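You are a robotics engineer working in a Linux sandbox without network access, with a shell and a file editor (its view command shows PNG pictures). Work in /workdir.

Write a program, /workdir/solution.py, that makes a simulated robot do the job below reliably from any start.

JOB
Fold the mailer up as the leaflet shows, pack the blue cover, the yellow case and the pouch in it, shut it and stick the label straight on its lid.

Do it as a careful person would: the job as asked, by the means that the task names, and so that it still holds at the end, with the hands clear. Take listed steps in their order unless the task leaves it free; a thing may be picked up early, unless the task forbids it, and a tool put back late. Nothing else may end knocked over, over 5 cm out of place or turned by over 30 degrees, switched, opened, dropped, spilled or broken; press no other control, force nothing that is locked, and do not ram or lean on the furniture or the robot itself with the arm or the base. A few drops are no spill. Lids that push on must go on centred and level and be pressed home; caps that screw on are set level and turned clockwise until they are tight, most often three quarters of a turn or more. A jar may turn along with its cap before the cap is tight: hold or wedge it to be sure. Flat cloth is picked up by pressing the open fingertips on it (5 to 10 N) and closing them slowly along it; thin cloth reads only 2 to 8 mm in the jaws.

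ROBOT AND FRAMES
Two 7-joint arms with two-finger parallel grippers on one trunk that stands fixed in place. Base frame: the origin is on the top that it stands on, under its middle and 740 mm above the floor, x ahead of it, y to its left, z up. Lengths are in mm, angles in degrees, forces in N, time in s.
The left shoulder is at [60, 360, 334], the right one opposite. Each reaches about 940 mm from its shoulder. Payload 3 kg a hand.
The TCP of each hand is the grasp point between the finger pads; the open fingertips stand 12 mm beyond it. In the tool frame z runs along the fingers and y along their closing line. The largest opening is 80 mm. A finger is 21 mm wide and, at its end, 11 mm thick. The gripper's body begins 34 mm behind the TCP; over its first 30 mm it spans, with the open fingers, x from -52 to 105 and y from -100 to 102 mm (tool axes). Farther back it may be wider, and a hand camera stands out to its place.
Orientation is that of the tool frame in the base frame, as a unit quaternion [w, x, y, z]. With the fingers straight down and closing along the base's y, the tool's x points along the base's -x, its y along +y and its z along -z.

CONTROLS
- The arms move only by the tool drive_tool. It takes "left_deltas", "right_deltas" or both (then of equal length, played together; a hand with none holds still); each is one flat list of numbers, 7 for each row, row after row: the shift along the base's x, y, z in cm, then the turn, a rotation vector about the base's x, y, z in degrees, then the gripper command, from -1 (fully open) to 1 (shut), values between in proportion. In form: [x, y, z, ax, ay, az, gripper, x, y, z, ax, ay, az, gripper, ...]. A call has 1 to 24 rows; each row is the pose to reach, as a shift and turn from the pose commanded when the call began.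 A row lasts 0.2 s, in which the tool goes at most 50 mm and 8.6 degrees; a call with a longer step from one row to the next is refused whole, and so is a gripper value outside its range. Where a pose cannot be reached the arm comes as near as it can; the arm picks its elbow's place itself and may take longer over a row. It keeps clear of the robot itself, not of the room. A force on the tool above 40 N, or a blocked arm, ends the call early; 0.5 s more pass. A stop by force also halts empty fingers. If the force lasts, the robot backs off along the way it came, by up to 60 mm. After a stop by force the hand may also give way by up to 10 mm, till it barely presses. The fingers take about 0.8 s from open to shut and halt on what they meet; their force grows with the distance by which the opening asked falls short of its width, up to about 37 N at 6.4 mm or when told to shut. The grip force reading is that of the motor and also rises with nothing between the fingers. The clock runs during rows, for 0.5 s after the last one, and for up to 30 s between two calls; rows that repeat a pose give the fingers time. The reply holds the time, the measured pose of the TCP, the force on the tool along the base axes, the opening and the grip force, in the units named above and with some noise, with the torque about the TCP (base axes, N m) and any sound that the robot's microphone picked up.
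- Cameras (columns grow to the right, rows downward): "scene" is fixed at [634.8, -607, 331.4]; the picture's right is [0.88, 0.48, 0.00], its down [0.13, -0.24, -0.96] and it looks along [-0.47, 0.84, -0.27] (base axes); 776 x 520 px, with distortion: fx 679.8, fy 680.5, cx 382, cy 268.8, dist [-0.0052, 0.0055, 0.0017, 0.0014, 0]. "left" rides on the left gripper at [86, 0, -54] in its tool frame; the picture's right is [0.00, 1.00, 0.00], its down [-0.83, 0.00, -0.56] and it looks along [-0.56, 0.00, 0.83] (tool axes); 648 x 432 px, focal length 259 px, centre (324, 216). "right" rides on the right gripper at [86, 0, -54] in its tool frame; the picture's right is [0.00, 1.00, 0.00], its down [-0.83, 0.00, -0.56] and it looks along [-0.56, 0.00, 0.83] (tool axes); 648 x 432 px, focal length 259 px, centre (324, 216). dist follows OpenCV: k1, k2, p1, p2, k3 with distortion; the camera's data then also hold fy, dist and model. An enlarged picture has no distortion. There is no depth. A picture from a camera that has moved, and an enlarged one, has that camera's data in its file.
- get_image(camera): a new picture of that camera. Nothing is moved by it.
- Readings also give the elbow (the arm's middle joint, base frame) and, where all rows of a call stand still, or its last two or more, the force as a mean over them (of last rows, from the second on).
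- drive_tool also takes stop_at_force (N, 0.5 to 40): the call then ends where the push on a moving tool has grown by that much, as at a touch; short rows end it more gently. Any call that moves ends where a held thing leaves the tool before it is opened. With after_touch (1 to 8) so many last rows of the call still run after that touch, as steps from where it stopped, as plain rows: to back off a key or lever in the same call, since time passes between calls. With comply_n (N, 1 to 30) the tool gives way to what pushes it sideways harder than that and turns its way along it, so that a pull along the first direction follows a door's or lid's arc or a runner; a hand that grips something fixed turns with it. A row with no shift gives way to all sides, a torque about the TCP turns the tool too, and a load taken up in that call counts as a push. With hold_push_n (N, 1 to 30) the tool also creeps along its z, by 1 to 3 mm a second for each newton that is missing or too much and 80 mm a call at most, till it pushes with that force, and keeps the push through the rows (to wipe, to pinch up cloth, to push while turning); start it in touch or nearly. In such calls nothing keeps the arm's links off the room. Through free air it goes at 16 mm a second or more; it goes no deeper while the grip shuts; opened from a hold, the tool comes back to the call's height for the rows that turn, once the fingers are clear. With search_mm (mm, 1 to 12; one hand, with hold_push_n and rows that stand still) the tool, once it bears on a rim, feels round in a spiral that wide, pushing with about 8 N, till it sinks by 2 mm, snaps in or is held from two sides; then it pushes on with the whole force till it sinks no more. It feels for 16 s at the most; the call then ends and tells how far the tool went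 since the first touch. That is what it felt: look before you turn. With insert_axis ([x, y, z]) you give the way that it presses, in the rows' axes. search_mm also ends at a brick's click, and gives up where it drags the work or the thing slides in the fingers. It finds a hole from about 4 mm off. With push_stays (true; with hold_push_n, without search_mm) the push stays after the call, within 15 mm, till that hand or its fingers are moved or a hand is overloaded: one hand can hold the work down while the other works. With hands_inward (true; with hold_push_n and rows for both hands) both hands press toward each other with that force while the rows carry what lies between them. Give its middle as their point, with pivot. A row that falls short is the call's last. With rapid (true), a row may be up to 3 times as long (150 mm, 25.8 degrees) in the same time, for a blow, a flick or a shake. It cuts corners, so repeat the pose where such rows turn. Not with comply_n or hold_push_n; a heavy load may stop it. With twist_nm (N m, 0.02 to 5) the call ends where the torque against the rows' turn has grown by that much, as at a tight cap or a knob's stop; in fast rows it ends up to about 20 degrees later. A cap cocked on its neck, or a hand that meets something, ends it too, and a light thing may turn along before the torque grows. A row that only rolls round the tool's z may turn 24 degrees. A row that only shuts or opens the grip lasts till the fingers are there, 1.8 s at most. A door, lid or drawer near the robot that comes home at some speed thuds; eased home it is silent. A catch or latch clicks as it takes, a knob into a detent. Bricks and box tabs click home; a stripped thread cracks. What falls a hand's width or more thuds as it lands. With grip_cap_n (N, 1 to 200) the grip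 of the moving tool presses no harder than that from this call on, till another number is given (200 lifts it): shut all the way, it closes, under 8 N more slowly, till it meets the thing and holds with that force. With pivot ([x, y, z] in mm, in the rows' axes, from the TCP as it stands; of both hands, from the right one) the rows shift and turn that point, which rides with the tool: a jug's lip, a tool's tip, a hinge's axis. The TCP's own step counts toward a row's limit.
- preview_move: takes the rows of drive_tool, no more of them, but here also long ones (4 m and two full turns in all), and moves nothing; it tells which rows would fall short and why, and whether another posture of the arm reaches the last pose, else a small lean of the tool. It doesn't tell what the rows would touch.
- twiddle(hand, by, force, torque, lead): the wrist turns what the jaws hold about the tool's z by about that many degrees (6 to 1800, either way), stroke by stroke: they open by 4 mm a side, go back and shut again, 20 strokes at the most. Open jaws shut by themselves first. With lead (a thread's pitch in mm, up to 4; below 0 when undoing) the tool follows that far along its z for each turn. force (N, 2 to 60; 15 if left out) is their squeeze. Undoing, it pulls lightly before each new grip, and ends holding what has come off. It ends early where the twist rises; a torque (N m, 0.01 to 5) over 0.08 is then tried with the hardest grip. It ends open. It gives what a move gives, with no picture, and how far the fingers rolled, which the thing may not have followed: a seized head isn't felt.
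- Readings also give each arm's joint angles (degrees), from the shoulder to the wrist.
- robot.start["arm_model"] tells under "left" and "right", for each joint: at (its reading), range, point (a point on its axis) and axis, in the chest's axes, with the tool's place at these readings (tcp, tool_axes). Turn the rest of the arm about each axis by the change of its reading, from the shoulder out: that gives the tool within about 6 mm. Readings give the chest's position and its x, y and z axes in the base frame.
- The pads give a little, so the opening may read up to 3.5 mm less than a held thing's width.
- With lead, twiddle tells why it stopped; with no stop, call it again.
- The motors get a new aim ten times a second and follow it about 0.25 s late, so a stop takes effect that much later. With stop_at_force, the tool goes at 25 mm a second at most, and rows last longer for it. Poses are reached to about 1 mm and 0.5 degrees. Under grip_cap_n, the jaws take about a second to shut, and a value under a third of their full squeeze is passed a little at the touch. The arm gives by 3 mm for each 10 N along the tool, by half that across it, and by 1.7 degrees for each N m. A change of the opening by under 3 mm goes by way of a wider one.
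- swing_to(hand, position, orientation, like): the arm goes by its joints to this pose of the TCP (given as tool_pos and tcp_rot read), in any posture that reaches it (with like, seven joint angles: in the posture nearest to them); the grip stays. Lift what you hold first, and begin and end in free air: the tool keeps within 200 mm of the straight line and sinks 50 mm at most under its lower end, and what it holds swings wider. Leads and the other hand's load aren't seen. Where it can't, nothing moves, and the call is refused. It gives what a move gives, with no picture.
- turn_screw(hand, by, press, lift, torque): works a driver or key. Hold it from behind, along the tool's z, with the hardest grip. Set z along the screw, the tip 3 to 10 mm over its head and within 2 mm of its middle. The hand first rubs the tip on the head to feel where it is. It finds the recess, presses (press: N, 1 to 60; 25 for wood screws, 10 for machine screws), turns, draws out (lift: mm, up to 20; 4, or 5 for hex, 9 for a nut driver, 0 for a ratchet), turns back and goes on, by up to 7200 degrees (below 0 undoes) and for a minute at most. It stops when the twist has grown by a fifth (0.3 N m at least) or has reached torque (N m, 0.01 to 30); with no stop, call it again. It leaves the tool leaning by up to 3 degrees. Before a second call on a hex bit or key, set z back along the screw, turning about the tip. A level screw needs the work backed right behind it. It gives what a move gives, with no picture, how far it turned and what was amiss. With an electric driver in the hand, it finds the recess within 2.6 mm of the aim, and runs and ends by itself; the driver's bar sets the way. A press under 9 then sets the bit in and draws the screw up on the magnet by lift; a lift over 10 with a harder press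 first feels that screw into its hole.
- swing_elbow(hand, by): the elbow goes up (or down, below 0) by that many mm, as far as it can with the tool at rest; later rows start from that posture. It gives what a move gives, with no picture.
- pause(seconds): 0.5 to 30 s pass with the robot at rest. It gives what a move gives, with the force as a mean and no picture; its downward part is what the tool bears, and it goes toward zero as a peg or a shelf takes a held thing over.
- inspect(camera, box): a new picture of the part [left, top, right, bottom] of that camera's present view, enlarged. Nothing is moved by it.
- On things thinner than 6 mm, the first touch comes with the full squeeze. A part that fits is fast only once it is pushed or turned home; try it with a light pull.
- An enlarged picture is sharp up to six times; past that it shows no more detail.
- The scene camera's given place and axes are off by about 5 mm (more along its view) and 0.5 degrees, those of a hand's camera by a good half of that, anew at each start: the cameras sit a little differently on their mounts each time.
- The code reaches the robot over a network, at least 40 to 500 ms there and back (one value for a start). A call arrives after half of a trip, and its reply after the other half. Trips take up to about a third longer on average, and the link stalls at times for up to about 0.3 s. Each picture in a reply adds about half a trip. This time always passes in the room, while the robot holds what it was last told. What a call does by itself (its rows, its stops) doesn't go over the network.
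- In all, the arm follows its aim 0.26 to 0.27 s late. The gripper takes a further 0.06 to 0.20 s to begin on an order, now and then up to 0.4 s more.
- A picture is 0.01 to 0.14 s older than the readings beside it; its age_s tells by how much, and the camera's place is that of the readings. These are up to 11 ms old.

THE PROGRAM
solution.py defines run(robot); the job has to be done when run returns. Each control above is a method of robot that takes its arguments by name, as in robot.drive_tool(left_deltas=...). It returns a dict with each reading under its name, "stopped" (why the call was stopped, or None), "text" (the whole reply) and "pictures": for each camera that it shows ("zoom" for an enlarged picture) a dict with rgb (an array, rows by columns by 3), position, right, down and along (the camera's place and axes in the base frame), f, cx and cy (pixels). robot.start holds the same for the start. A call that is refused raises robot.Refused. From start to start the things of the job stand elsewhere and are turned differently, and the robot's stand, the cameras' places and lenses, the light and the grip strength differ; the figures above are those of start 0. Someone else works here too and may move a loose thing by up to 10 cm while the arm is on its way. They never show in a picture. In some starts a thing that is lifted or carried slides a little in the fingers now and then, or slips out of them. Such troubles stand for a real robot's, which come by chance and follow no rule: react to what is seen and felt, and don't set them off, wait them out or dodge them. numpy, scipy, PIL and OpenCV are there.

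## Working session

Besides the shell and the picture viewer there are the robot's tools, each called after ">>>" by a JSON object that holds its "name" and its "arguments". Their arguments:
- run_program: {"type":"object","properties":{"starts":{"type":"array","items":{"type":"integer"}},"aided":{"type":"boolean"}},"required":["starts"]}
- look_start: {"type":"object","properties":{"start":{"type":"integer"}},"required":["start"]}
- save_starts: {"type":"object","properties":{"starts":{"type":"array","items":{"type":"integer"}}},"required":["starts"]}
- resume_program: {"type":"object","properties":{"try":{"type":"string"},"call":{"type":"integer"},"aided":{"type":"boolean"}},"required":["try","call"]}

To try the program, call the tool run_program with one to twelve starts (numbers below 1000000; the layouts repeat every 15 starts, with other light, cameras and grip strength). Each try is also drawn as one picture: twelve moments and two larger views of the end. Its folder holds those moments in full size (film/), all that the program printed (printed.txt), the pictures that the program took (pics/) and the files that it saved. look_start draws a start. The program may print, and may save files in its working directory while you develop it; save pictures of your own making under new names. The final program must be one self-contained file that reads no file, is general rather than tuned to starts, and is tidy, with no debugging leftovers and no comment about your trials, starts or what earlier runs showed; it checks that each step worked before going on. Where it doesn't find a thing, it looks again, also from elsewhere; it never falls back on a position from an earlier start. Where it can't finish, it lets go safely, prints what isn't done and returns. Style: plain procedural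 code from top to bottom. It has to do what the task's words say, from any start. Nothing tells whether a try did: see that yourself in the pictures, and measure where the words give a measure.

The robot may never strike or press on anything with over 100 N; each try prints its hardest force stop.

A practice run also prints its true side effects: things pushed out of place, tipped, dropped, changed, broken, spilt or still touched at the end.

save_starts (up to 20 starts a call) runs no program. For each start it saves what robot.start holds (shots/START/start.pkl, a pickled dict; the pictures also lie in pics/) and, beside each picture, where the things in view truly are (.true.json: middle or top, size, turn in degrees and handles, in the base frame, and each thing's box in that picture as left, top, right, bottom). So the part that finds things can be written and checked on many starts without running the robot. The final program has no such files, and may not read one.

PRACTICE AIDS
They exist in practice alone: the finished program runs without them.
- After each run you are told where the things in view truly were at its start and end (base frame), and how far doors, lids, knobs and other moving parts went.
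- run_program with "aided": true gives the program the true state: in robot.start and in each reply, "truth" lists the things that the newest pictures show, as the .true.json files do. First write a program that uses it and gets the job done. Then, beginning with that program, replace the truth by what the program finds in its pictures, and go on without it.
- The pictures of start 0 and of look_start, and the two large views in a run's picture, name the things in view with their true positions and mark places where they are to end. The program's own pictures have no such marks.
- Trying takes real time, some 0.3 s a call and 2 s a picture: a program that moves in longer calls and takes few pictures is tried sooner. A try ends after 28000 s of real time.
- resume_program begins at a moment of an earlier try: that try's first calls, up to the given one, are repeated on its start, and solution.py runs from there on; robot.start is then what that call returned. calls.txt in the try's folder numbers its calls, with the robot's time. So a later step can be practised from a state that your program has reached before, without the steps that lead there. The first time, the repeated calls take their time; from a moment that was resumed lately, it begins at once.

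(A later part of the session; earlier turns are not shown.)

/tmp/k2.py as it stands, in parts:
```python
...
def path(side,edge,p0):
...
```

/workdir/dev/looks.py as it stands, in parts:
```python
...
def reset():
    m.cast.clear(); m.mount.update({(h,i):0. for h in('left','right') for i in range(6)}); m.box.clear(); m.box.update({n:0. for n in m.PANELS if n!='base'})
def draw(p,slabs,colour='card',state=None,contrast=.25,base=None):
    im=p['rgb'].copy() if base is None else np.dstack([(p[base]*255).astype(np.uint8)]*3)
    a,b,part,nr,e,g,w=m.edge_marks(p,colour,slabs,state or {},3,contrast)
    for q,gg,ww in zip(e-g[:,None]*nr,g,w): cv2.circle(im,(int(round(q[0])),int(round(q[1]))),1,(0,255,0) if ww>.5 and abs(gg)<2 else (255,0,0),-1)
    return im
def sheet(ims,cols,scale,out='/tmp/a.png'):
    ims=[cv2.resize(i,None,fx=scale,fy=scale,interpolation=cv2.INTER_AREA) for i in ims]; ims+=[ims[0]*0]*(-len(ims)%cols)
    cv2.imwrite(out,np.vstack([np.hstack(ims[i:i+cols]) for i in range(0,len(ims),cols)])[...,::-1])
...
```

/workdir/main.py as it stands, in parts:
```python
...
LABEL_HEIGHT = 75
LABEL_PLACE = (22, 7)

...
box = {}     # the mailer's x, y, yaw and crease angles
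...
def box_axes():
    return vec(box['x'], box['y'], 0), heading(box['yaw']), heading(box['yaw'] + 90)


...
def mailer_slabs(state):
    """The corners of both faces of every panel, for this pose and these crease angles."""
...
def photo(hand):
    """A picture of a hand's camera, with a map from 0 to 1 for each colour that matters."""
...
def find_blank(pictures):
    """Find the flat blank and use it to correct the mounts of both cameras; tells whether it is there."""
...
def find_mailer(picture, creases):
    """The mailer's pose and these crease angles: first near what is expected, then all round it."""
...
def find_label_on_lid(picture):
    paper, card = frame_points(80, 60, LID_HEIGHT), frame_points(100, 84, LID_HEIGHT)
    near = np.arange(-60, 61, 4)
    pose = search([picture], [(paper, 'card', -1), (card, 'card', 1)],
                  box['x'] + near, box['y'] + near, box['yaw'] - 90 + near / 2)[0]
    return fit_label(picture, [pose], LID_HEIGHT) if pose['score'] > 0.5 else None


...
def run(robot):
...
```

View /workdir/runs/069_start110/film.png

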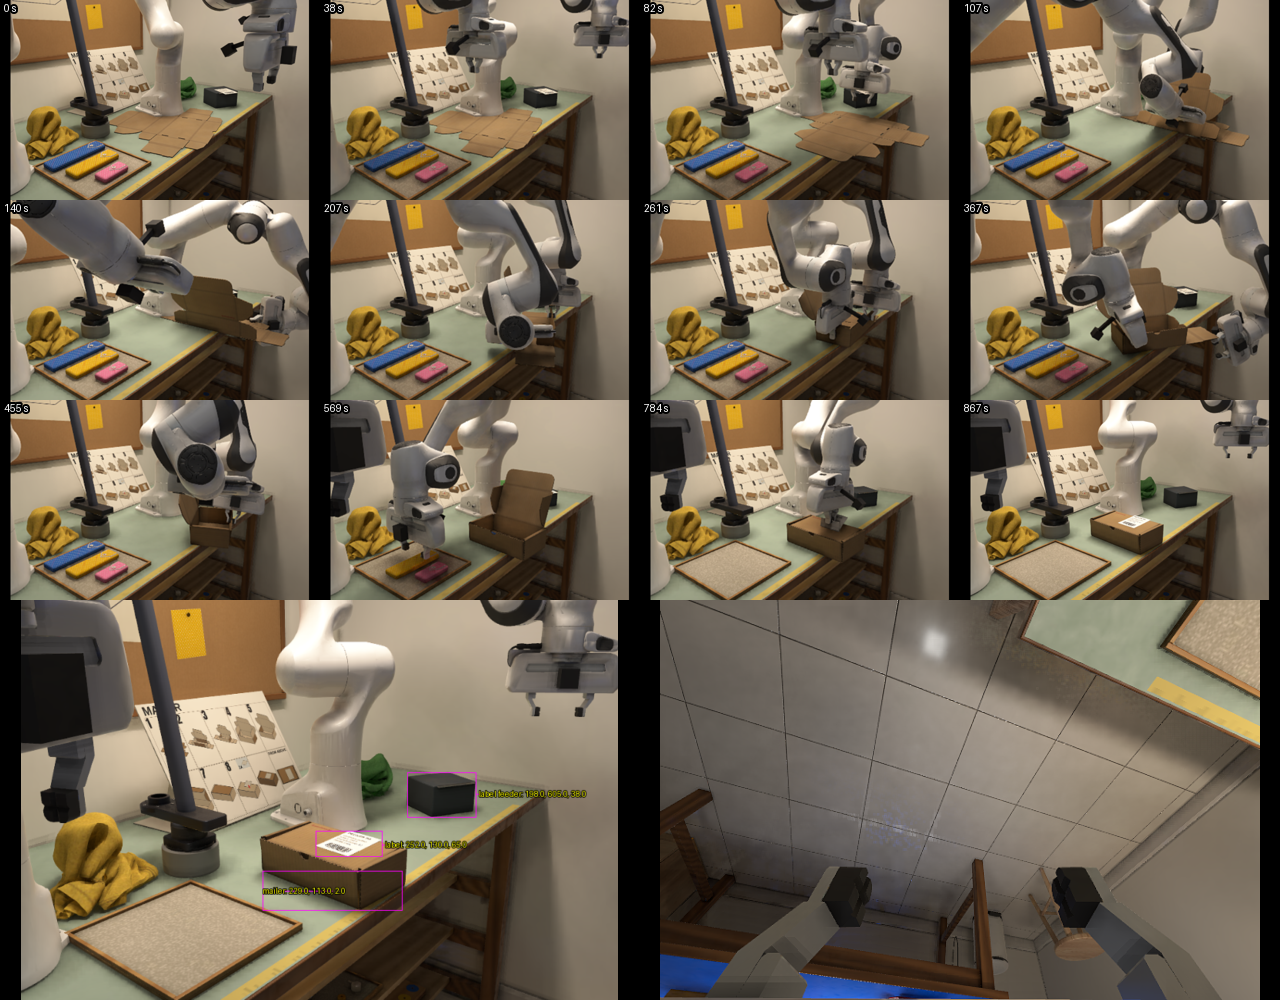

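```bash
cd /workdir; cat mont.py | head -20; P=runs/069_start110/pics; python3 mont.py /tmp/a.png 3 0.66 $P/339_right.png $P/345_left.png $P/347_left.png $P/353_left.png $P/356_left.png $P/366_left.png $P/367_left.png $P/394_left.png $P/400_left.png; grep -vE 'drive_tool$|swing_to$|get_image$|pause$|preview_move$' runs/069_start1{02,08,10}/calls.txt | head; sed -n 335,370p runs/069_start110/calls.txt | tr '\n' ';'
```

```text
import sys
from PIL import Image
def mont(files,out,cols=2,scale=1.0):
    ims=[Image.open(f).convert('RGB') for f in files]
    if scale!=1: ims=[i.resize((int(i.width*scale),int(i.height*scale)),Image.LANCZOS) for i in ims]
    w=max(i.width for i in ims);h=max(i.height for i in ims)
    W=Image.new('RGB',(w*cols,h*((len(ims)+cols-1)//cols)))
    for k,im in enumerate(ims): W.paste(im,((k%cols)*w,(k//cols)*h))
    W.save(out)
if __name__=='__main__':
    mont(sys.argv[4:],sys.argv[1],int(sys.argv[2]),float(sys.argv[3]))
335 828.2 s drive_tool;336 830.7 s drive_tool;337 832.1 s drive_tool;338 834.0 s drive_tool;339 836.5 s drive_tool;340 837.6 s drive_tool;341 839.4 s drive_tool;342 842.0 s drive_tool;343 843.3 s drive_tool;344 845.3 s drive_tool;345 845.7 s get_image;346 848.9 s drive_tool;347 853.7 s drive_tool;348 855.9 s drive_tool;349 857.5 s drive_tool;350 857.8 s get_image;351 858.7 s get_image;352 863.1 s drive_tool;353 867.2 s swing_to;
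```

View /tmp/a.png

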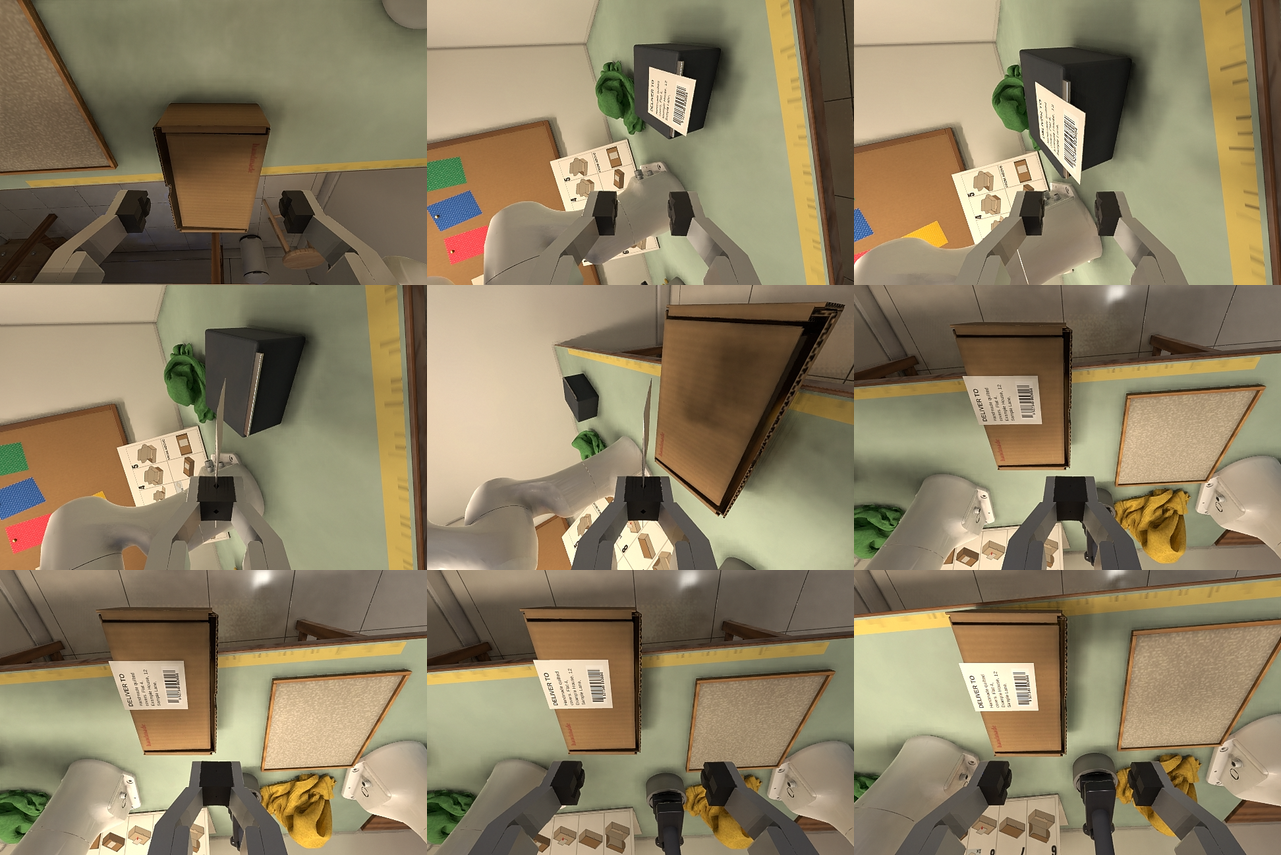

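```bash
cd /workdir; cat > /tmp/c.py <<'E'
import glob,os,sys
from PIL import Image,ImageDraw
tr=sys.argv[1]
runs=sorted(glob.glob('/workdir/runs/%s_*'%tr))
W=Image.new('RGB',(6*210,4*250))
for k,r in enumerate(runs):
    L=sorted(glob.glob(r+'/pics/*_left.png'))
    a=Image.open(L[-6]).convert('RGB').crop((260,110,386,320)).resize((150,250),Image.LANCZOS)
    b=Image.open(L[-1]).convert('RGB').crop((130,50,340,300))
    W.paste(a,((k%6)*210,(k//6)*500)); W.paste(b,((k%6)*210,(k//6)*500+250))
    ImageDraw.Draw(W).text(((k%6)*210+155,(k//6)*500+5),r[-3:],fill='white')
W.save('/tmp/a.png')
E
python3 /tmp/c.py 069
```

```text
(no output)
```

View /tmp/a.png

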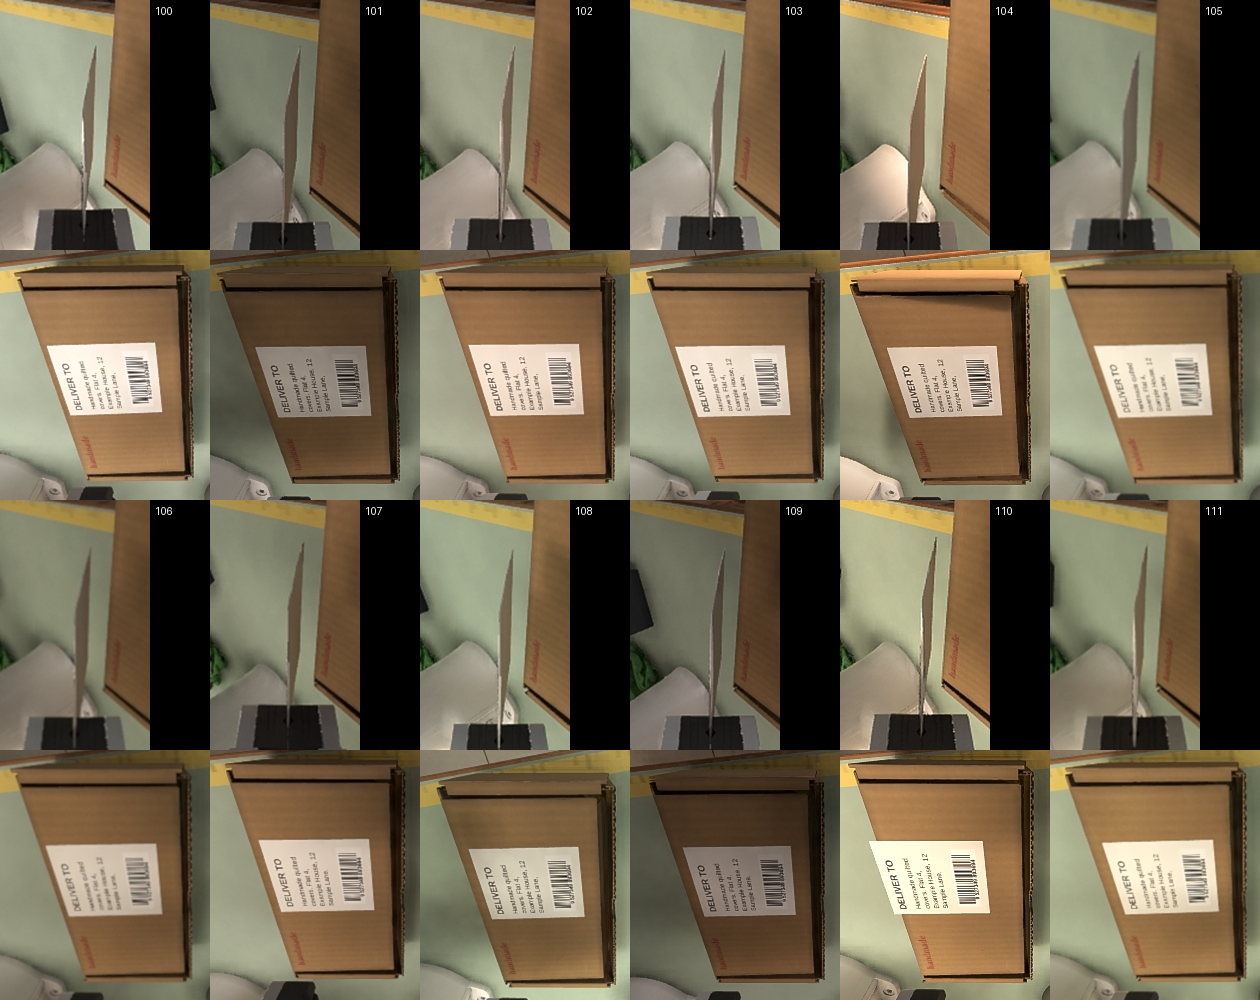

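```bash
cd /workdir; cat dev/looks.py | head -60; cat runs/069_start110/pics/356_left.json; ls runs/069_start110/pics/*.png | xargs -n1 basename | tr '\n' ' '
```

```text
import pickle,glob,os,sys,json,numpy as np,cv2,importlib.util
sys.path.insert(0,'/workdir/dev'); import tools
spec=importlib.util.spec_from_file_location('m','/workdir/main.py'); m=importlib.util.module_from_spec(spec); spec.loader.exec_module(m)
def looks(run):
    fs=sorted(glob.glob(run+'/look_*.pkl')); ps=sorted(p for p in glob.glob(run+'/pics/*.png') if 'scene' not in p and '/000_' not in p and 'zoom' not in p)
    ps=ps[len(ps)-len(fs):] if len(ps)>=len(fs) else ps
    for f,p in zip(fs,ps):
        d=pickle.load(open(f,'rb')); d['file']=p; d['run']=run; d['ask']=d['ask'] or ('find_layout',(),{}); assert d['hand'] in p,(f,p); yield d
def pic(d): return {**tools.load(d['file']),'hand':d['hand']}
class Fake:
    def get_image(s,camera): return {'pictures':{camera:s.p}}
F=Fake(); m.link['robot']=F
def photo(d): F.p=tools.load(d['file']); p=m.photo(d['hand']); p['rgb']=F.p['rgb']; return p
def reset():
    m.cast.clear(); m.mount.update({(h,i):0. for h in('left','right') for i in range(6)}); m.box.clear(); m.box.update({n:0. for n in m.PANELS if n!='base'})
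def draw(p,slabs,colour='card',state=None,contrast=.25,base=None):
    im=p['rgb'].copy() if base is None else np.dstack([(p[base]*255).astype(np.uint8)]*3)
    a,b,part,nr,e,g,w=m.edge_marks(p,colour,slabs,state or {},3,contrast)
    for q,gg,ww in zip(e-g[:,None]*nr,g,w): cv2.circle(im,(int(round(q[0])),int(round(q[1]))),1,(0,255,0) if ww>.5 and abs(gg)<2 else (255,0,0),-1)
    return im
def sheet(ims,cols,scale,out='/tmp/a.png'):
    ims=[cv2.resize(i,None,fx=scale,fy=scale,interpolation=cv2.INTER_AREA) for i in ims]; ims+=[ims[0]*0]*(-len(ims)%cols)
    cv2.imwrite(out,np.vstack([np.hstack(ims[i:i+cols]) for i in range(0,len(ims),cols)])[...,::-1])
def calib(run):
    L=list(looks(run)); reset(); P=[photo(d) for d in L if d['step']=='survey']; m.find_blank(P); return L,P
def cached(run):
    f=run+'/calib.pkl'
    if not os.path.exists(f): calib(run); pickle.dump((dict(m.mount),dict(m.cast)),open(f,'wb'))
    reset(); a,b=pickle.load(open(f,'rb')); m.mount.update(a); m.cast.update(b); return list(looks(run))
def short(n): return ''.join(w[0] for w in n.split())+('g' if 'wing' in n else '')
def setup(d):
    for k in('mount','cast','room','box'): getattr(m,k).clear(); getattr(m,k).update(d[k])
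def scene_after(d):
    n=int(d['file'].split('/')[-1][:3]); return sorted(p for p in glob.glob(d['run']+'/pics/*scene.png') if int(p.split('/')[-1][:3])>n)[0]
def show(run,ns,scale=.8,scene=True):
    ims=[]
    for d in looks(glob.glob('/workdir/runs/'+run)[0]):
        if d['n'] in ns:
            ims.append(cv2.resize(cv2.imread(d['file'])[...,::-1],(648,432)))
            if scene: ims.append(cv2.resize(cv2.imread(scene_after(d))[...,::-1],(648,432)))
    sheet(ims,2,scale)
if __name__=='__main__': show(sys.argv[1],[int(a) for a in sys.argv[2:]])
{"position": [406.3, 15.9, 213.2], "right": [-0.0526, -0.6147, -0.787], "down": [-0.8592, -0.3738, 0.3494], "along": [-0.5089, 0.6946, -0.5085], "f": 258.6, "cx": 324.0, "cy": 216.0, "age_s": 0.024}000_left.png 000_right.png 000_scene.png 003_left.png 006_left.png 012_right.png 015_right.png 017_right.png 020_right.png 027_right.png 033_right.png 043_right.png 065_right.png 070_right.png 084_left.png 092_right.png 110_right.png 136_right.png 140_right.png 148_left.png 166_left.png 186_left.png 189_left.png 198_left.png 204_left.png 211_right.png 219_right.png 227_left.png 229_left.png 230_left.png 233_left.png 236_left.png 244_left.png 246_left.png 252_left.png 253_left.png 255_left.png 256_left.png 258_left.png 261_left.png 270_left.png 272_left.png 277_left.png 278_left.png 280_left.png 281_left.png 284_left.png 287_left.png 295_left.png 297_left.png 303_left.png 304_left.png 309_right.png 322_right.png 324_right.png 339_right.png 345_left.png 347_left.png 353_left.png 356_left.png 366_left.png 367_left.png 394_left.png 399_left.png 400_left.png 
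```

```bash
cd /workdir; cat > dev/lab.py <<'E'
import sys,glob,os,numpy as np
sys.path.insert(0,'/workdir/dev'); from looks import *
def ph(f): return photo({'file':f,'hand':'left' if 'left' in f.split('/')[-1] else 'right'})
def one(run,ims=None):
    ps=sorted(p for p in glob.glob(run+'/pics/*.png') if '/000_' not in p and 'scene' not in p)
    reset(); P=[ph(f) for f in ps[:5]]; m.find_blank([P[0],P[2],P[1],P[3],P[4]])
    m.box.update({n:90. for n in m.PANELS if n!='base'}); m.box.update(front=84,back=90,lid=92,tuck=87,x=305,y=120,yaw=-5)
    for s in('left','right'): m.box.update({s+' rim':85,s+' lining':95})
    R=[p for p in ps if 'right' in p.split('/')[-1]][-1]; L=[p for p in ps if 'left' in p.split('/')[-1]]
    out=run[-3:]
    for f in [R,L[-6],L[-5],L[-3],L[-2]]:
        p=ph(f); r=m.find_mailer(p,[])
        if r: m.box.update(r)
        out+=' | %s %s'%(f.split('/')[-1][:3],'%.1f %.1f %.1f'%(r['x'],r['y'],r['yaw']) if r else None)
        if f in(L[-5],L[-2]):
            l=m.find_label_on_lid(p); o,X,Y=m.box_axes(); d=np.array([l[0],l[1],0])-o; out+=' lab %.1f %.1f'%(d@X,d@Y)
        if ims is not None: ims.append(draw(p,m.mailer_slabs(m.box)))
    return out
if __name__=='__main__':
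    from multiprocessing import Pool
    runs=sorted(glob.glob('/workdir/runs/'+sys.argv[1]))
    if len(runs)==1:
        ims=[]; print(one(runs[0],ims)); sheet(ims[:4],2,1)
    else:
        for o in Pool(4).map(one,runs): print(o)
E
nproc; python3 dev/lab.py '069_*'; python3 dev/lab.py 069_start110
```

```text
2
100 | 350 304.6 111.5 -5.3 | 367 304.9 112.2 -5.6 | 376 302.8 106.2 -5.5 lab 22.1 8.1 | 404 303.1 105.4 -5.7 | 409 226.4 111.9 -5.2 lab 22.1 9.0
101 | 343 303.9 112.9 -5.9 | 360 302.4 109.9 -6.2 | 370 303.5 106.7 -5.6 lab 21.4 5.0 | 398 303.7 106.3 -5.6 | 403 225.5 113.7 -5.5 lab 21.1 5.6
102 | 356 305.2 121.7 -5.7 | 373 305.8 119.4 -5.6 | 382 306.5 112.9 -5.6 lab 22.5 7.7 | 410 306.6 111.7 -5.8 | 416 231.3 117.0 -6.0 lab 22.5 8.6
103 | 337 301.0 111.7 -5.1 | 354 300.7 111.5 -5.2 | 364 300.8 104.6 -5.8 lab 21.4 9.2 | 392 300.8 102.9 -5.8 | 397 227.4 110.4 -6.2 lab 20.9 11.0
104 | 347 302.8 111.6 -5.0 | 363 303.0 108.5 -5.2 | 373 302.6 109.0 -4.9 lab 22.9 5.0 | 401 303.8 108.9 -5.0 | 406 226.2 114.5 -5.0 lab 24.5 5.1
105 | 345 303.5 112.3 -3.9 | 362 303.4 112.0 -4.1 | 372 303.3 108.4 -4.0 lab 21.3 7.1 | 400 303.4 107.3 -4.0 | 405 227.5 111.6 -4.0 lab 21.1 8.9
106 | 357 298.7 110.9 -5.3 | 374 298.1 110.4 -5.4 | 383 298.3 107.9 -6.1 lab 20.5 8.0 | 411 298.9 107.2 -6.1 | 416 227.4 114.3 -6.2 lab 20.1 7.7
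107 | 337 351.0 116.6 -5.2 | 354 351.9 116.5 -5.1 | 363 352.5 113.0 -5.4 lab 21.0 6.6 | 392 352.6 112.4 -5.5 | 397 278.8 119.2 -5.4 lab 21.2 8.2
108 | 353 298.2 114.9 -4.8 | 369 299.3 110.0 -4.8 | 379 299.5 100.9 -8.9 lab 25.2 6.2 | 407 299.4 98.8 -9.1 | 412 228.2 110.1 -8.7 lab 25.1 8.1
109 | 342 350.5 112.6 -5.5 | 359 351.4 111.2 -5.6 | 369 352.9 107.3 -5.6 lab 22.6 5.5 | 397 352.9 106.2 -5.6 | 402 280.3 112.7 -5.6 lab 22.0 6.2
110 | 339 306.4 115.4 -4.7 | 356 305.4 115.6 -4.9 | 366 304.7 108.4 -4.8 lab 21.3 19.2 | 394 305.4 106.0 -4.9 | 399 227.5 111.7 -5.1 lab 21.8 20.0
111 | 340 303.1 113.5 -5.1 | 357 302.7 109.5 -5.1 | 366 303.1 107.9 -6.1 lab 22.1 4.9 | 394 303.6 107.4 -6.1 | 400 227.5 114.2 -5.8 lab 22.5 5.4
110 | 339 306.4 115.4 -4.7 | 356 305.4 115.6 -4.9 | 366 304.7 108.4 -4.8 lab 21.3 19.2 | 394 305.4 106.0 -4.9 | 399 227.5 111.7 -5.1 lab 21.8 20.0
```

View /tmp/a.png

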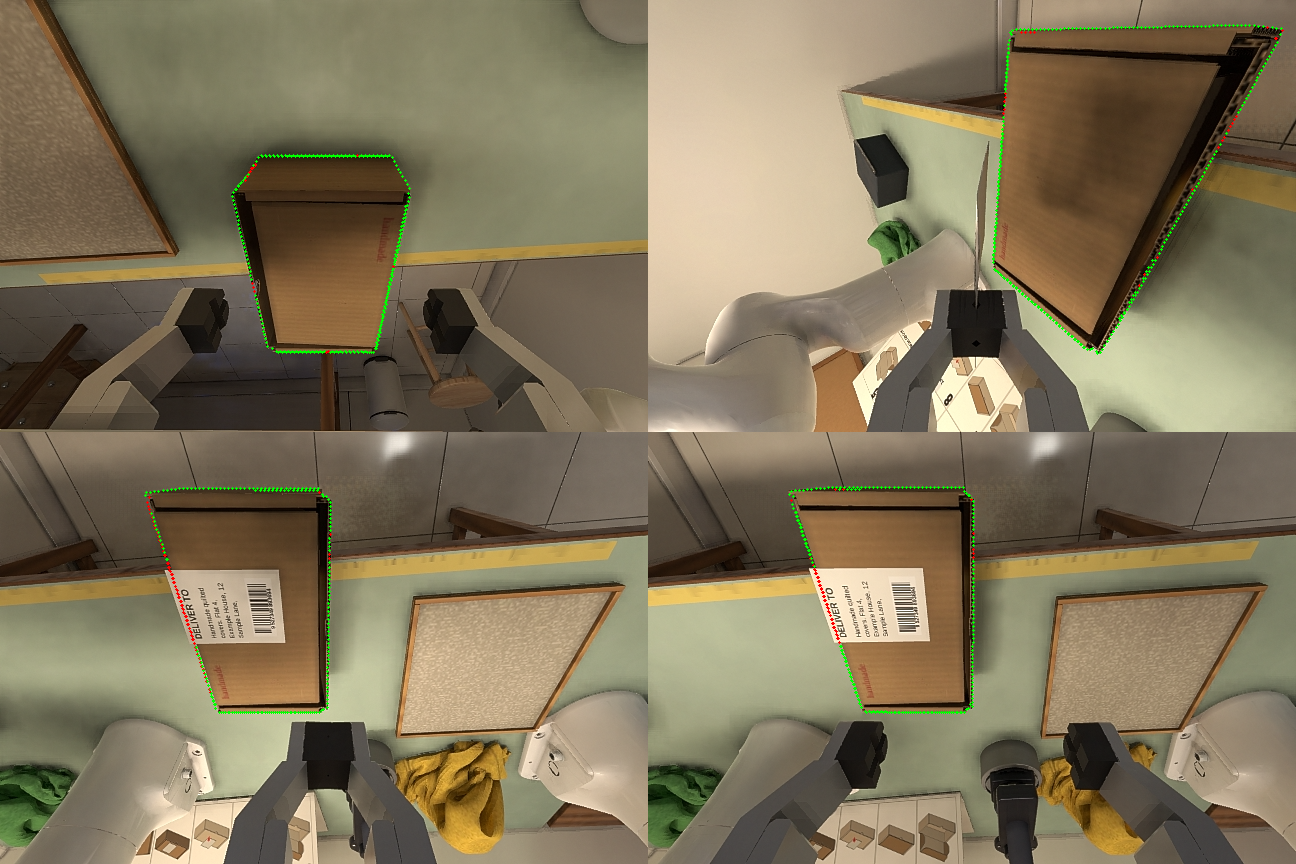

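```bash
cd /workdir; for d in runs/067_* runs/068_*; do echo -n "$(basename $d): "; grep -E 'lay_label:' $d/log.txt | grep -v look | sed -E 's/.*\|L ([-0-9,]+) F([-0-9,]+) w([0-9.]+).*M([-0-9,]+).*lab\(([^)]*)\).*/[\4 F\2 \5]/' | grep -v '^\[[0-9]* t' | tail -n 7 | tr '\n' ' '; echo; done | cut -c1-330
```

```text
067_start15: [302,124,-6 F0,-0,-0 24,20,103 y0 t41] [302,122,-6 F0,-0,-0 24,11,74 y0 t2] [301,121,-6 F-0,0,-0 24,21,79 y0 t2] [302,121,-6 F0,-0,0 24,21,78 y0 t2] [302,121,-6 F-0,0,-1 24,22,78 y0 t2] [302,114,-6 F-1,2,4 25,6,64 y0 t2] [302,114,-6 F1,0,0 25,6,64 y0 t2] 
067_start16: [301,106,-4 F0,0,-0 22,18,103 y-2 t41] [301,106,-4 F0,0,-0 22,9,74 y-2 t1] [300,104,-2 F1,-1,0 21,22,80 y-2 t1] [299,103,-2 F1,1,-1 21,22,80 y-2 t2] [299,103,-2 F0,-0,-0 21,22,79 y-2 t3] [299,100,-2 F-0,1,4 22,7,64 y-2 t2] [299,100,-2 F-0,0,-0 22,7,64 y-2 t2] 
067_start17: [352,112,-6 F0,-0,-0 16,17,104 y1 t41] [352,110,-6 F-0,-0,0 17,10,74 y1 t1] [351,108,-6 F0,1,0 17,22,79 y1 t2] [352,108,-6 F-1,0,3 16,22,78 y1 t2] [352,108,-6 F0,1,2 16,22,78 y1 t2] [352,107,-6 F-0,2,5 16,7,64 y1 t2] [352,106,-6 F-0,-1,0 16,8,64 y1 t2] 
067_start18: [300,111,-6 F-0,-0,-1 22,19,103 y1 t41] [300,109,-6 F0,1,-0 22,11,74 y1 t2] [298,105,-6 F-1,1,4 23,23,79 y0 t2] [298,104,-6 F0,-1,-0 23,24,78 y0 t2] [298,104,-6 F-0,-0,-0 23,24,78 y0 t2] [299,103,-6 F-0,2,5 22,9,64 y0 t2] [298,103,-6 F0,-0,0 22,9,64 y0 t2] 
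067_start19: 
067_start20: [300,110,-6 F0,0,-0 20,20,104 y0 t41] [300,108,-6 F0,-0,-0 20,12,74 y0 t1] [300,105,-6 F-0,-0,1 19,25,80 y0 t1] [301,103,-6 F-0,0,-0 20,24,78 y-1 t3] [301,103,-6 F-0,-0,1 20,24,75 y-1 t3] [302,98,-7 F0,1,4 19,9,64 y0 t3] [302,98,-7 F0,-1,0 19,9,64 y0 t3] 
067_start21: [302,121,-5 F0,0,-0 21,20,104 y-1 t41] [301,120,-6 F0,0,-0 23,10,74 y0 t2] [302,117,-6 F2,-1,0 22,21,79 y1 t2] [301,116,-6 F0,0,-0 22,21,79 y0 t2] [301,112,-7 F-0,0,1 21,23,71 y0 t2] [301,104,-8 F-0,1,4 21,6,64 y1 t2] [301,104,-8 F1,-1,-1 21,6,64 y1 t2] 
067_start22: 
067_start23: [300,114,-4 F-0,-0,-0 24,21,104 y0 t41] [300,113,-4 F-0,0,-0 24,13,75 y0 t0] [298,110,-5 F0,0,1 24,25,79 y0 t2] [299,110,-4 F-2,0,5 24,26,79 y0 t2] [298,111,-4 F-1,-0,5 24,25,79 y0 t2] [302,83,-13 F-1,0,4 24,11,67 y-1 t1] [302,83,-13 F1,-1,0 24,11,67 y-1 t0] 
067_start24: [302,112,-5 F0,0,-0 22,18,104 y-1 t41] [302,111,-5 F-0,0,-0 21,10,75 y-1 t1] [301,109,-5 F-0,1,0 21,23,80 y0 t2] [302,110,-4 F-0,0,-0 21,18,79 y0 t1] [302,109,-4 F-0,1,-1 21,19,76 y0 t2] [302,104,-4 F0,1,5 21,4,64 y-1 t2] [302,104,-4 F1,1,0 21,4,64 y-1 t2] 
067_start27: [301,123,-6 F-0,0,-1 23,19,105 y0 t41] [300,122,-6 F-0,0,0 22,10,74 y0 t4] [301,120,-6 F0,-0,0 23,22,80 y0 t1] [300,121,-5 F-1,-0,-0 24,21,79 y-1 t2] [300,121,-5 F0,-0,0 24,21,79 y-1 t2] [301,122,-5 F-0,1,4 24,6,65 y0 t2] [301,122,-5 F-1,-0,0 24,6,65 y0 t2] 
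067_start29: [301,115,-6 F-0,0,-0 20,19,104 y0 t41] [300,113,-6 F-0,0,-0 21,12,74 y0 t1] [301,109,-6 F0,-0,1 21,24,79 y0 t2] [301,110,-6 F-0,1,-1 21,24,78 y0 t2] [301,110,-6 F-0,-0,-0 21,24,78 y0 t2] [301,112,-5 F1,2,5 20,10,65 y-1 t2] [301,112,-5 F-0,0,-0 20,10,65 y-1 t2] 
068_start32: [353,111,-4 F0,-0,-0 24,20,105 y1 t41] [353,111,-4 F-0,-0,-0 23,11,75 y1 t0] [351,110,-4 F-0,0,0 26,22,81 y0 t1] [353,109,-4 F0,-1,-0 24,23,80 y0 t1] [353,110,-4 F-0,-0,1 24,23,79 y0 t2] [354,111,-3 F-0,2,5 25,7,64 y0 t2] [354,111,-3 F-0,1,1 25,7,64 y0 t2] 
068_start34: [352,126,-5 F0,0,0 20,20,104 y-1 t41] [351,126,-6 F0,0,-0 21,11,75 y0 t1] [351,121,-6 F0,0,-0 21,23,79 y1 t1] [350,121,-6 F0,0,-0 21,23,78 y0 t2] [350,121,-6 F-1,-1,0 21,23,77 y0 t2] [351,121,-6 F1,2,4 20,8,64 y0 t2] [351,121,-6 F0,-0,-1 20,8,64 y0 t2] 
068_start35: [306,116,-4 F0,-0,0 22,21,102 y0 t41] [306,115,-4 F-0,0,0 22,14,74 y0 t1] [305,110,-4 F1,0,4 22,26,79 y1 t2] [305,110,-4 F-2,0,3 22,26,79 y1 t2] [305,110,-4 F-0,1,0 22,26,79 y1 t2] [305,110,-4 F0,1,4 22,12,64 y1 t2] [305,110,-4 F0,0,-0 22,12,64 y1 t2] 
068_start37: [351,113,-5 F0,0,-0 23,18,103 y1 t41] [351,112,-5 F0,0,-0 22,11,74 y0 t1] [350,109,-6 F0,0,1 23,23,79 y1 t2] [351,109,-6 F-1,-0,2 23,23,79 y1 t2] [351,109,-6 F-1,-0,1 23,23,79 y1 t2] [350,104,-6 F-0,1,3 22,8,64 y0 t2] [350,104,-6 F0,-0,0 22,8,64 y0 t2] 
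068_start38: [302,119,-4 F0,0,-0 24,19,105 y-1 t41] [302,118,-4 F0,-0,0 24,11,75 y-1 t2] [300,116,-4 F1,-0,-0 24,24,80 y0 t1] [300,116,-4 F-0,0,-1 24,24,79 y0 t2] [300,116,-4 F-0,-0,-0 24,25,81 y0 t3] [300,114,-4 F0,1,4 24,9,64 y0 t2] [300,114,-4 F0,1,-1 24,9,64 y0 t2] 
068_start40: [304,115,-5 F0,0,-0 23,19,104 y1 t41] [304,114,-5 F-0,-0,0 23,10,74 y1 t2] [303,110,-7 F0,0,-0 23,24,80 y2 t1] [305,112,-7 F1,0,-0 23,26,88 y1 t32] [305,112,-7 F-0,0,0 23,24,83 y1 t14] [306,113,-6 F0,2,5 23,7,65 y1 t2] [306,113,-6 F-0,0,0 23,7,65 y1 t2] 
068_start41: [305,112,-5 F0,-0,-1 20,21,102 y0 t41] [305,110,-5 F0,0,-0 21,15,74 y0 t3] [304,107,-5 F1,3,8 21,25,79 y1 t2] [304,107,-5 F-0,0,-0 21,25,79 y1 t2] [304,107,-5 F0,-0,1 21,25,78 y1 t2] [305,104,-5 F0,1,4 20,11,64 y1 t2] [305,104,-5 F-0,-0,-0 20,11,64 y1 t2] 
068_start42: [302,113,-4 F-0,-0,-0 23,21,104 y0 t41] [301,113,-4 F0,-0,0 22,12,74 y0 t1] [301,113,-3 F1,-1,-0 23,20,78 y-1 t2] [301,112,-4 F-0,-0,0 23,21,78 y0 t2] [301,112,-4 F1,0,-1 23,21,77 y0 t2] [302,110,-4 F0,2,5 23,6,64 y0 t2] [302,110,-4 F1,-0,1 23,6,64 y0 t2] 
068_start43: [307,109,-5 F-0,0,-0 21,20,104 y-1 t41] [307,108,-5 F-0,0,0 22,13,74 y-1 t1] [306,105,-4 F-1,-1,0 22,25,79 y-1 t1] [305,105,-4 F-0,-1,0 22,25,78 y-1 t2] [305,105,-4 F-0,0,-0 22,25,78 y-1 t2] [305,103,-4 F0,2,5 22,11,64 y-1 t2] [305,103,-4 F-0,1,0 22,11,64 y-1 t2] 
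068_start44: [301,115,-5 F0,1,0 22,17,105 y-1 t41] [301,114,-5 F0,0,0 21,10,74 y-1 t1] [301,112,-5 F0,-1,1 22,22,81 y0 t2] [300,113,-5 F0,0,-0 22,22,80 y0 t2] [300,113,-5 F-0,1,1 22,22,78 y0 t2] [302,96,-10 F-0,1,4 21,7,64 y0 t2] [302,96,-10 F1,-0,0 21,7,64 y0 t2] 
068_start49: [355,109,-5 F-0,-0,-0 20,18,103 y0 t41] [355,106,-6 F-0,0,-0 21,13,74 y1 t3] [353,104,-5 F-0,-1,-0 21,25,80 y-1 t1] [354,99,-6 F0,0,0 21,24,78 y0 t0] [354,99,-6 F0,-1,-1 21,24,77 y0 t2] [354,92,-8 F-0,2,5 21,10,64 y0 t2] [354,92,-8 F1,0,0 21,10,64 y0 t2] 
068_start52: [352,116,-5 F-0,-0,-0 23,18,105 y0 t41] [352,116,-5 F-0,0,-0 22,8,75 y0 t0] [352,112,-5 F-1,-0,1 22,21,80 y0 t1] [352,110,-6 F-0,0,0 22,20,78 y0 t2] [352,109,-6 F0,1,1 22,20,71 y0 t2] [352,101,-8 F1,2,5 22,5,64 y0 t2] [352,100,-8 F-0,1,0 22,5,64 y0 t2] 
```

```bash
cd /workdir; cat > dev/ends.py <<'E'
import glob,os,sys
from PIL import Image,ImageDraw
runs=sorted(glob.glob('/workdir/runs/%s_*'%sys.argv[1]))
W=Image.new('RGB',(6*250,4*270))
for k,r in enumerate(runs):
    P=sorted(p for p in glob.glob(r+'/pics/*.png') if '/000_' not in p and 'scene' not in p)
    L=[p for p in P if 'left' in p.split('/')[-1]]; R=[p for p in P if 'right' in p.split('/')[-1]]
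    last=max(i for i,p in enumerate(P) if p in R); i=last
    while P[i] in R: i-=1
    x,y=(k%6)*250,(k//6)*540
    W.paste(Image.open(P[i]).convert('RGB').crop((110,30,360,300)),(x,y))
    W.paste(Image.open(L[-1]).convert('RGB').crop((110,30,360,300)),(x,y+270))
    ImageDraw.Draw(W).text((x+5,y+5),r.split('start')[-1],fill='cyan')
W.save('/tmp/a.png')
W=Image.new('RGB',(4*388,3*260))
for k,r in enumerate(runs):
    W.paste(Image.open(sorted(glob.glob(r+'/film/*.png'))[-1]).convert('RGB').resize((388,260),Image.LANCZOS),((k%4)*388,(k//4)*260))
    ImageDraw.Draw(W).text(((k%4)*388+5,(k//4)*260+5),r.split('start')[-1],fill='cyan')
W.save('/tmp/b.png')
E
python3 dev/ends.py 069
```

```text
(no output)
```

View /tmp/a.png

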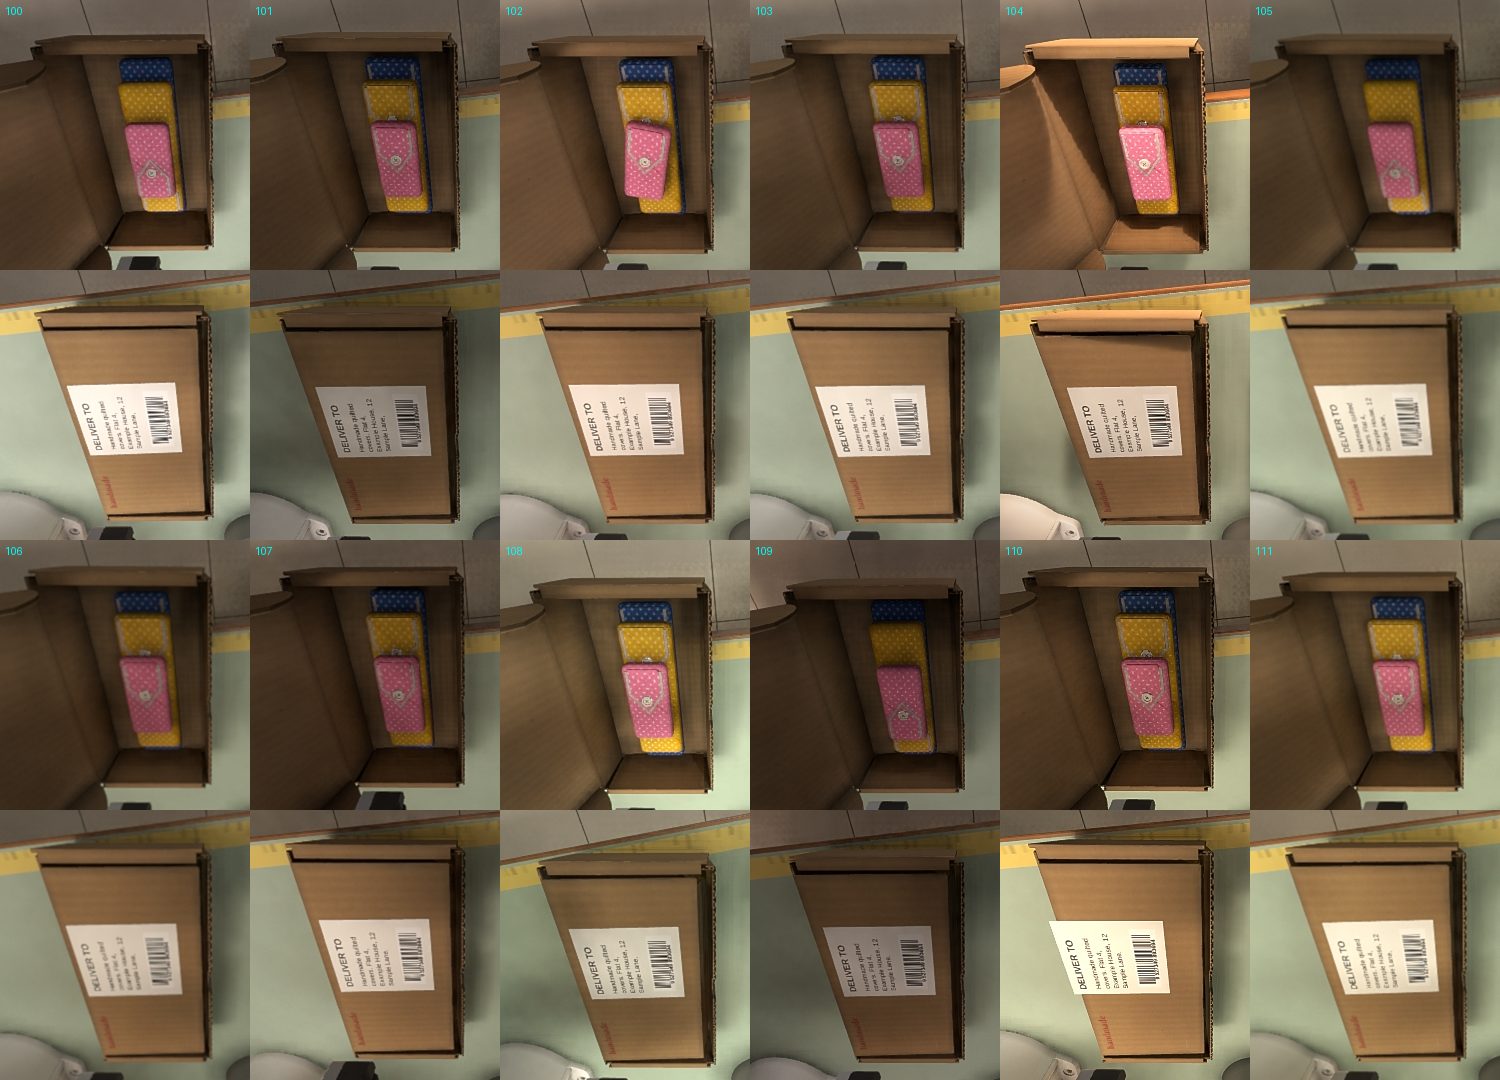

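View /tmp/b.png

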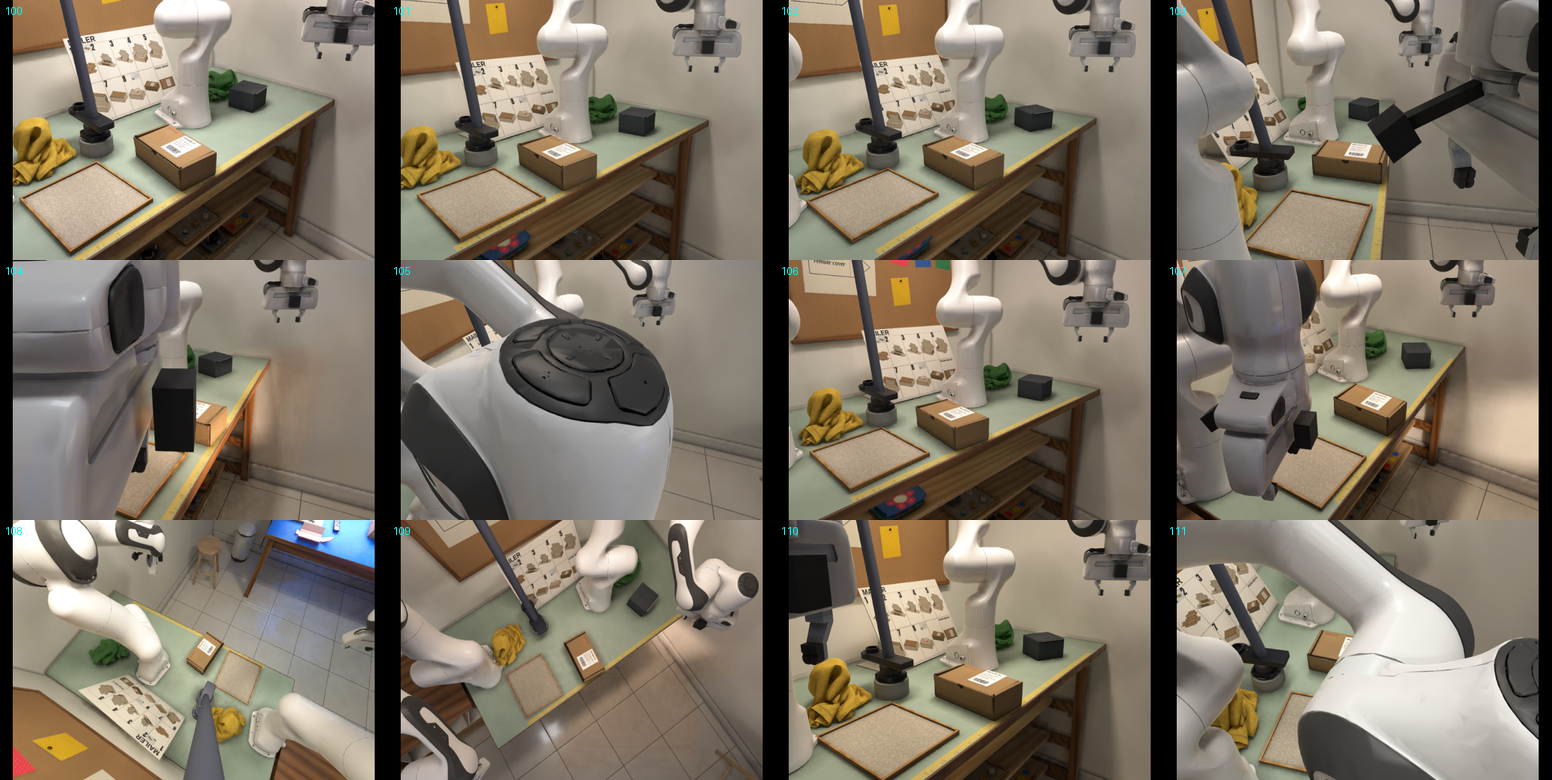

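```bash
cd /workdir; sed -i 's/^LABEL_PLACE = (22, 7)/LABEL_PLACE = (22, 1)/' main.py; python3 - <<'E'
import ast,re
src=open('/workdir/main.py').read(); t=ast.parse(src)
names=[n.name for n in t.body if isinstance(n,ast.FunctionDef)]+[x.id for n in t.body if isinstance(n,ast.Assign) for x in n.targets]
print('unused top:',[n for n in names if len(re.findall(r'\b'+n+r'\b',src))<2])
for f in [n for n in t.body if isinstance(n,ast.FunctionDef)]:
    st={x.id for x in ast.walk(f) if isinstance(x,ast.Name) and isinstance(x.ctx,ast.Store)}|{a.arg for a in f.args.args}
    ld={x.id for x in ast.walk(f) if isinstance(x,ast.Name) and isinstance(x.ctx,ast.Load)}
    if st-ld-{'_'}: print(f.name,st-ld-{'_'})
print(max(len(l) for l in src.split('\n')), [i+1 for i,l in enumerate(src.split('\n')) if len(l)>125])
E
grep -n '#' main.py | grep -v -- '-----'; cp main.py solution.py
```

```text
unused top: ['run']
item_grip {'Y', 'o'}
130 [452, 663]
30:link = {}    # the robot, its last reply, the hand that moved last and the one that holds the mailer
31:aim = {}     # hand: the place, rotation and opening last asked for
32:drift = {}   # hand: how far it stands from that place
33:mount = {}   # (hand, 0 to 5): error of its camera's given place and turn
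34:cast = {}    # hand: its camera's colour cast
35:room = {}    # the table's edge, the tray, the feeder and the label
36:box = {}     # the mailer's x, y, yaw and crease angles
```

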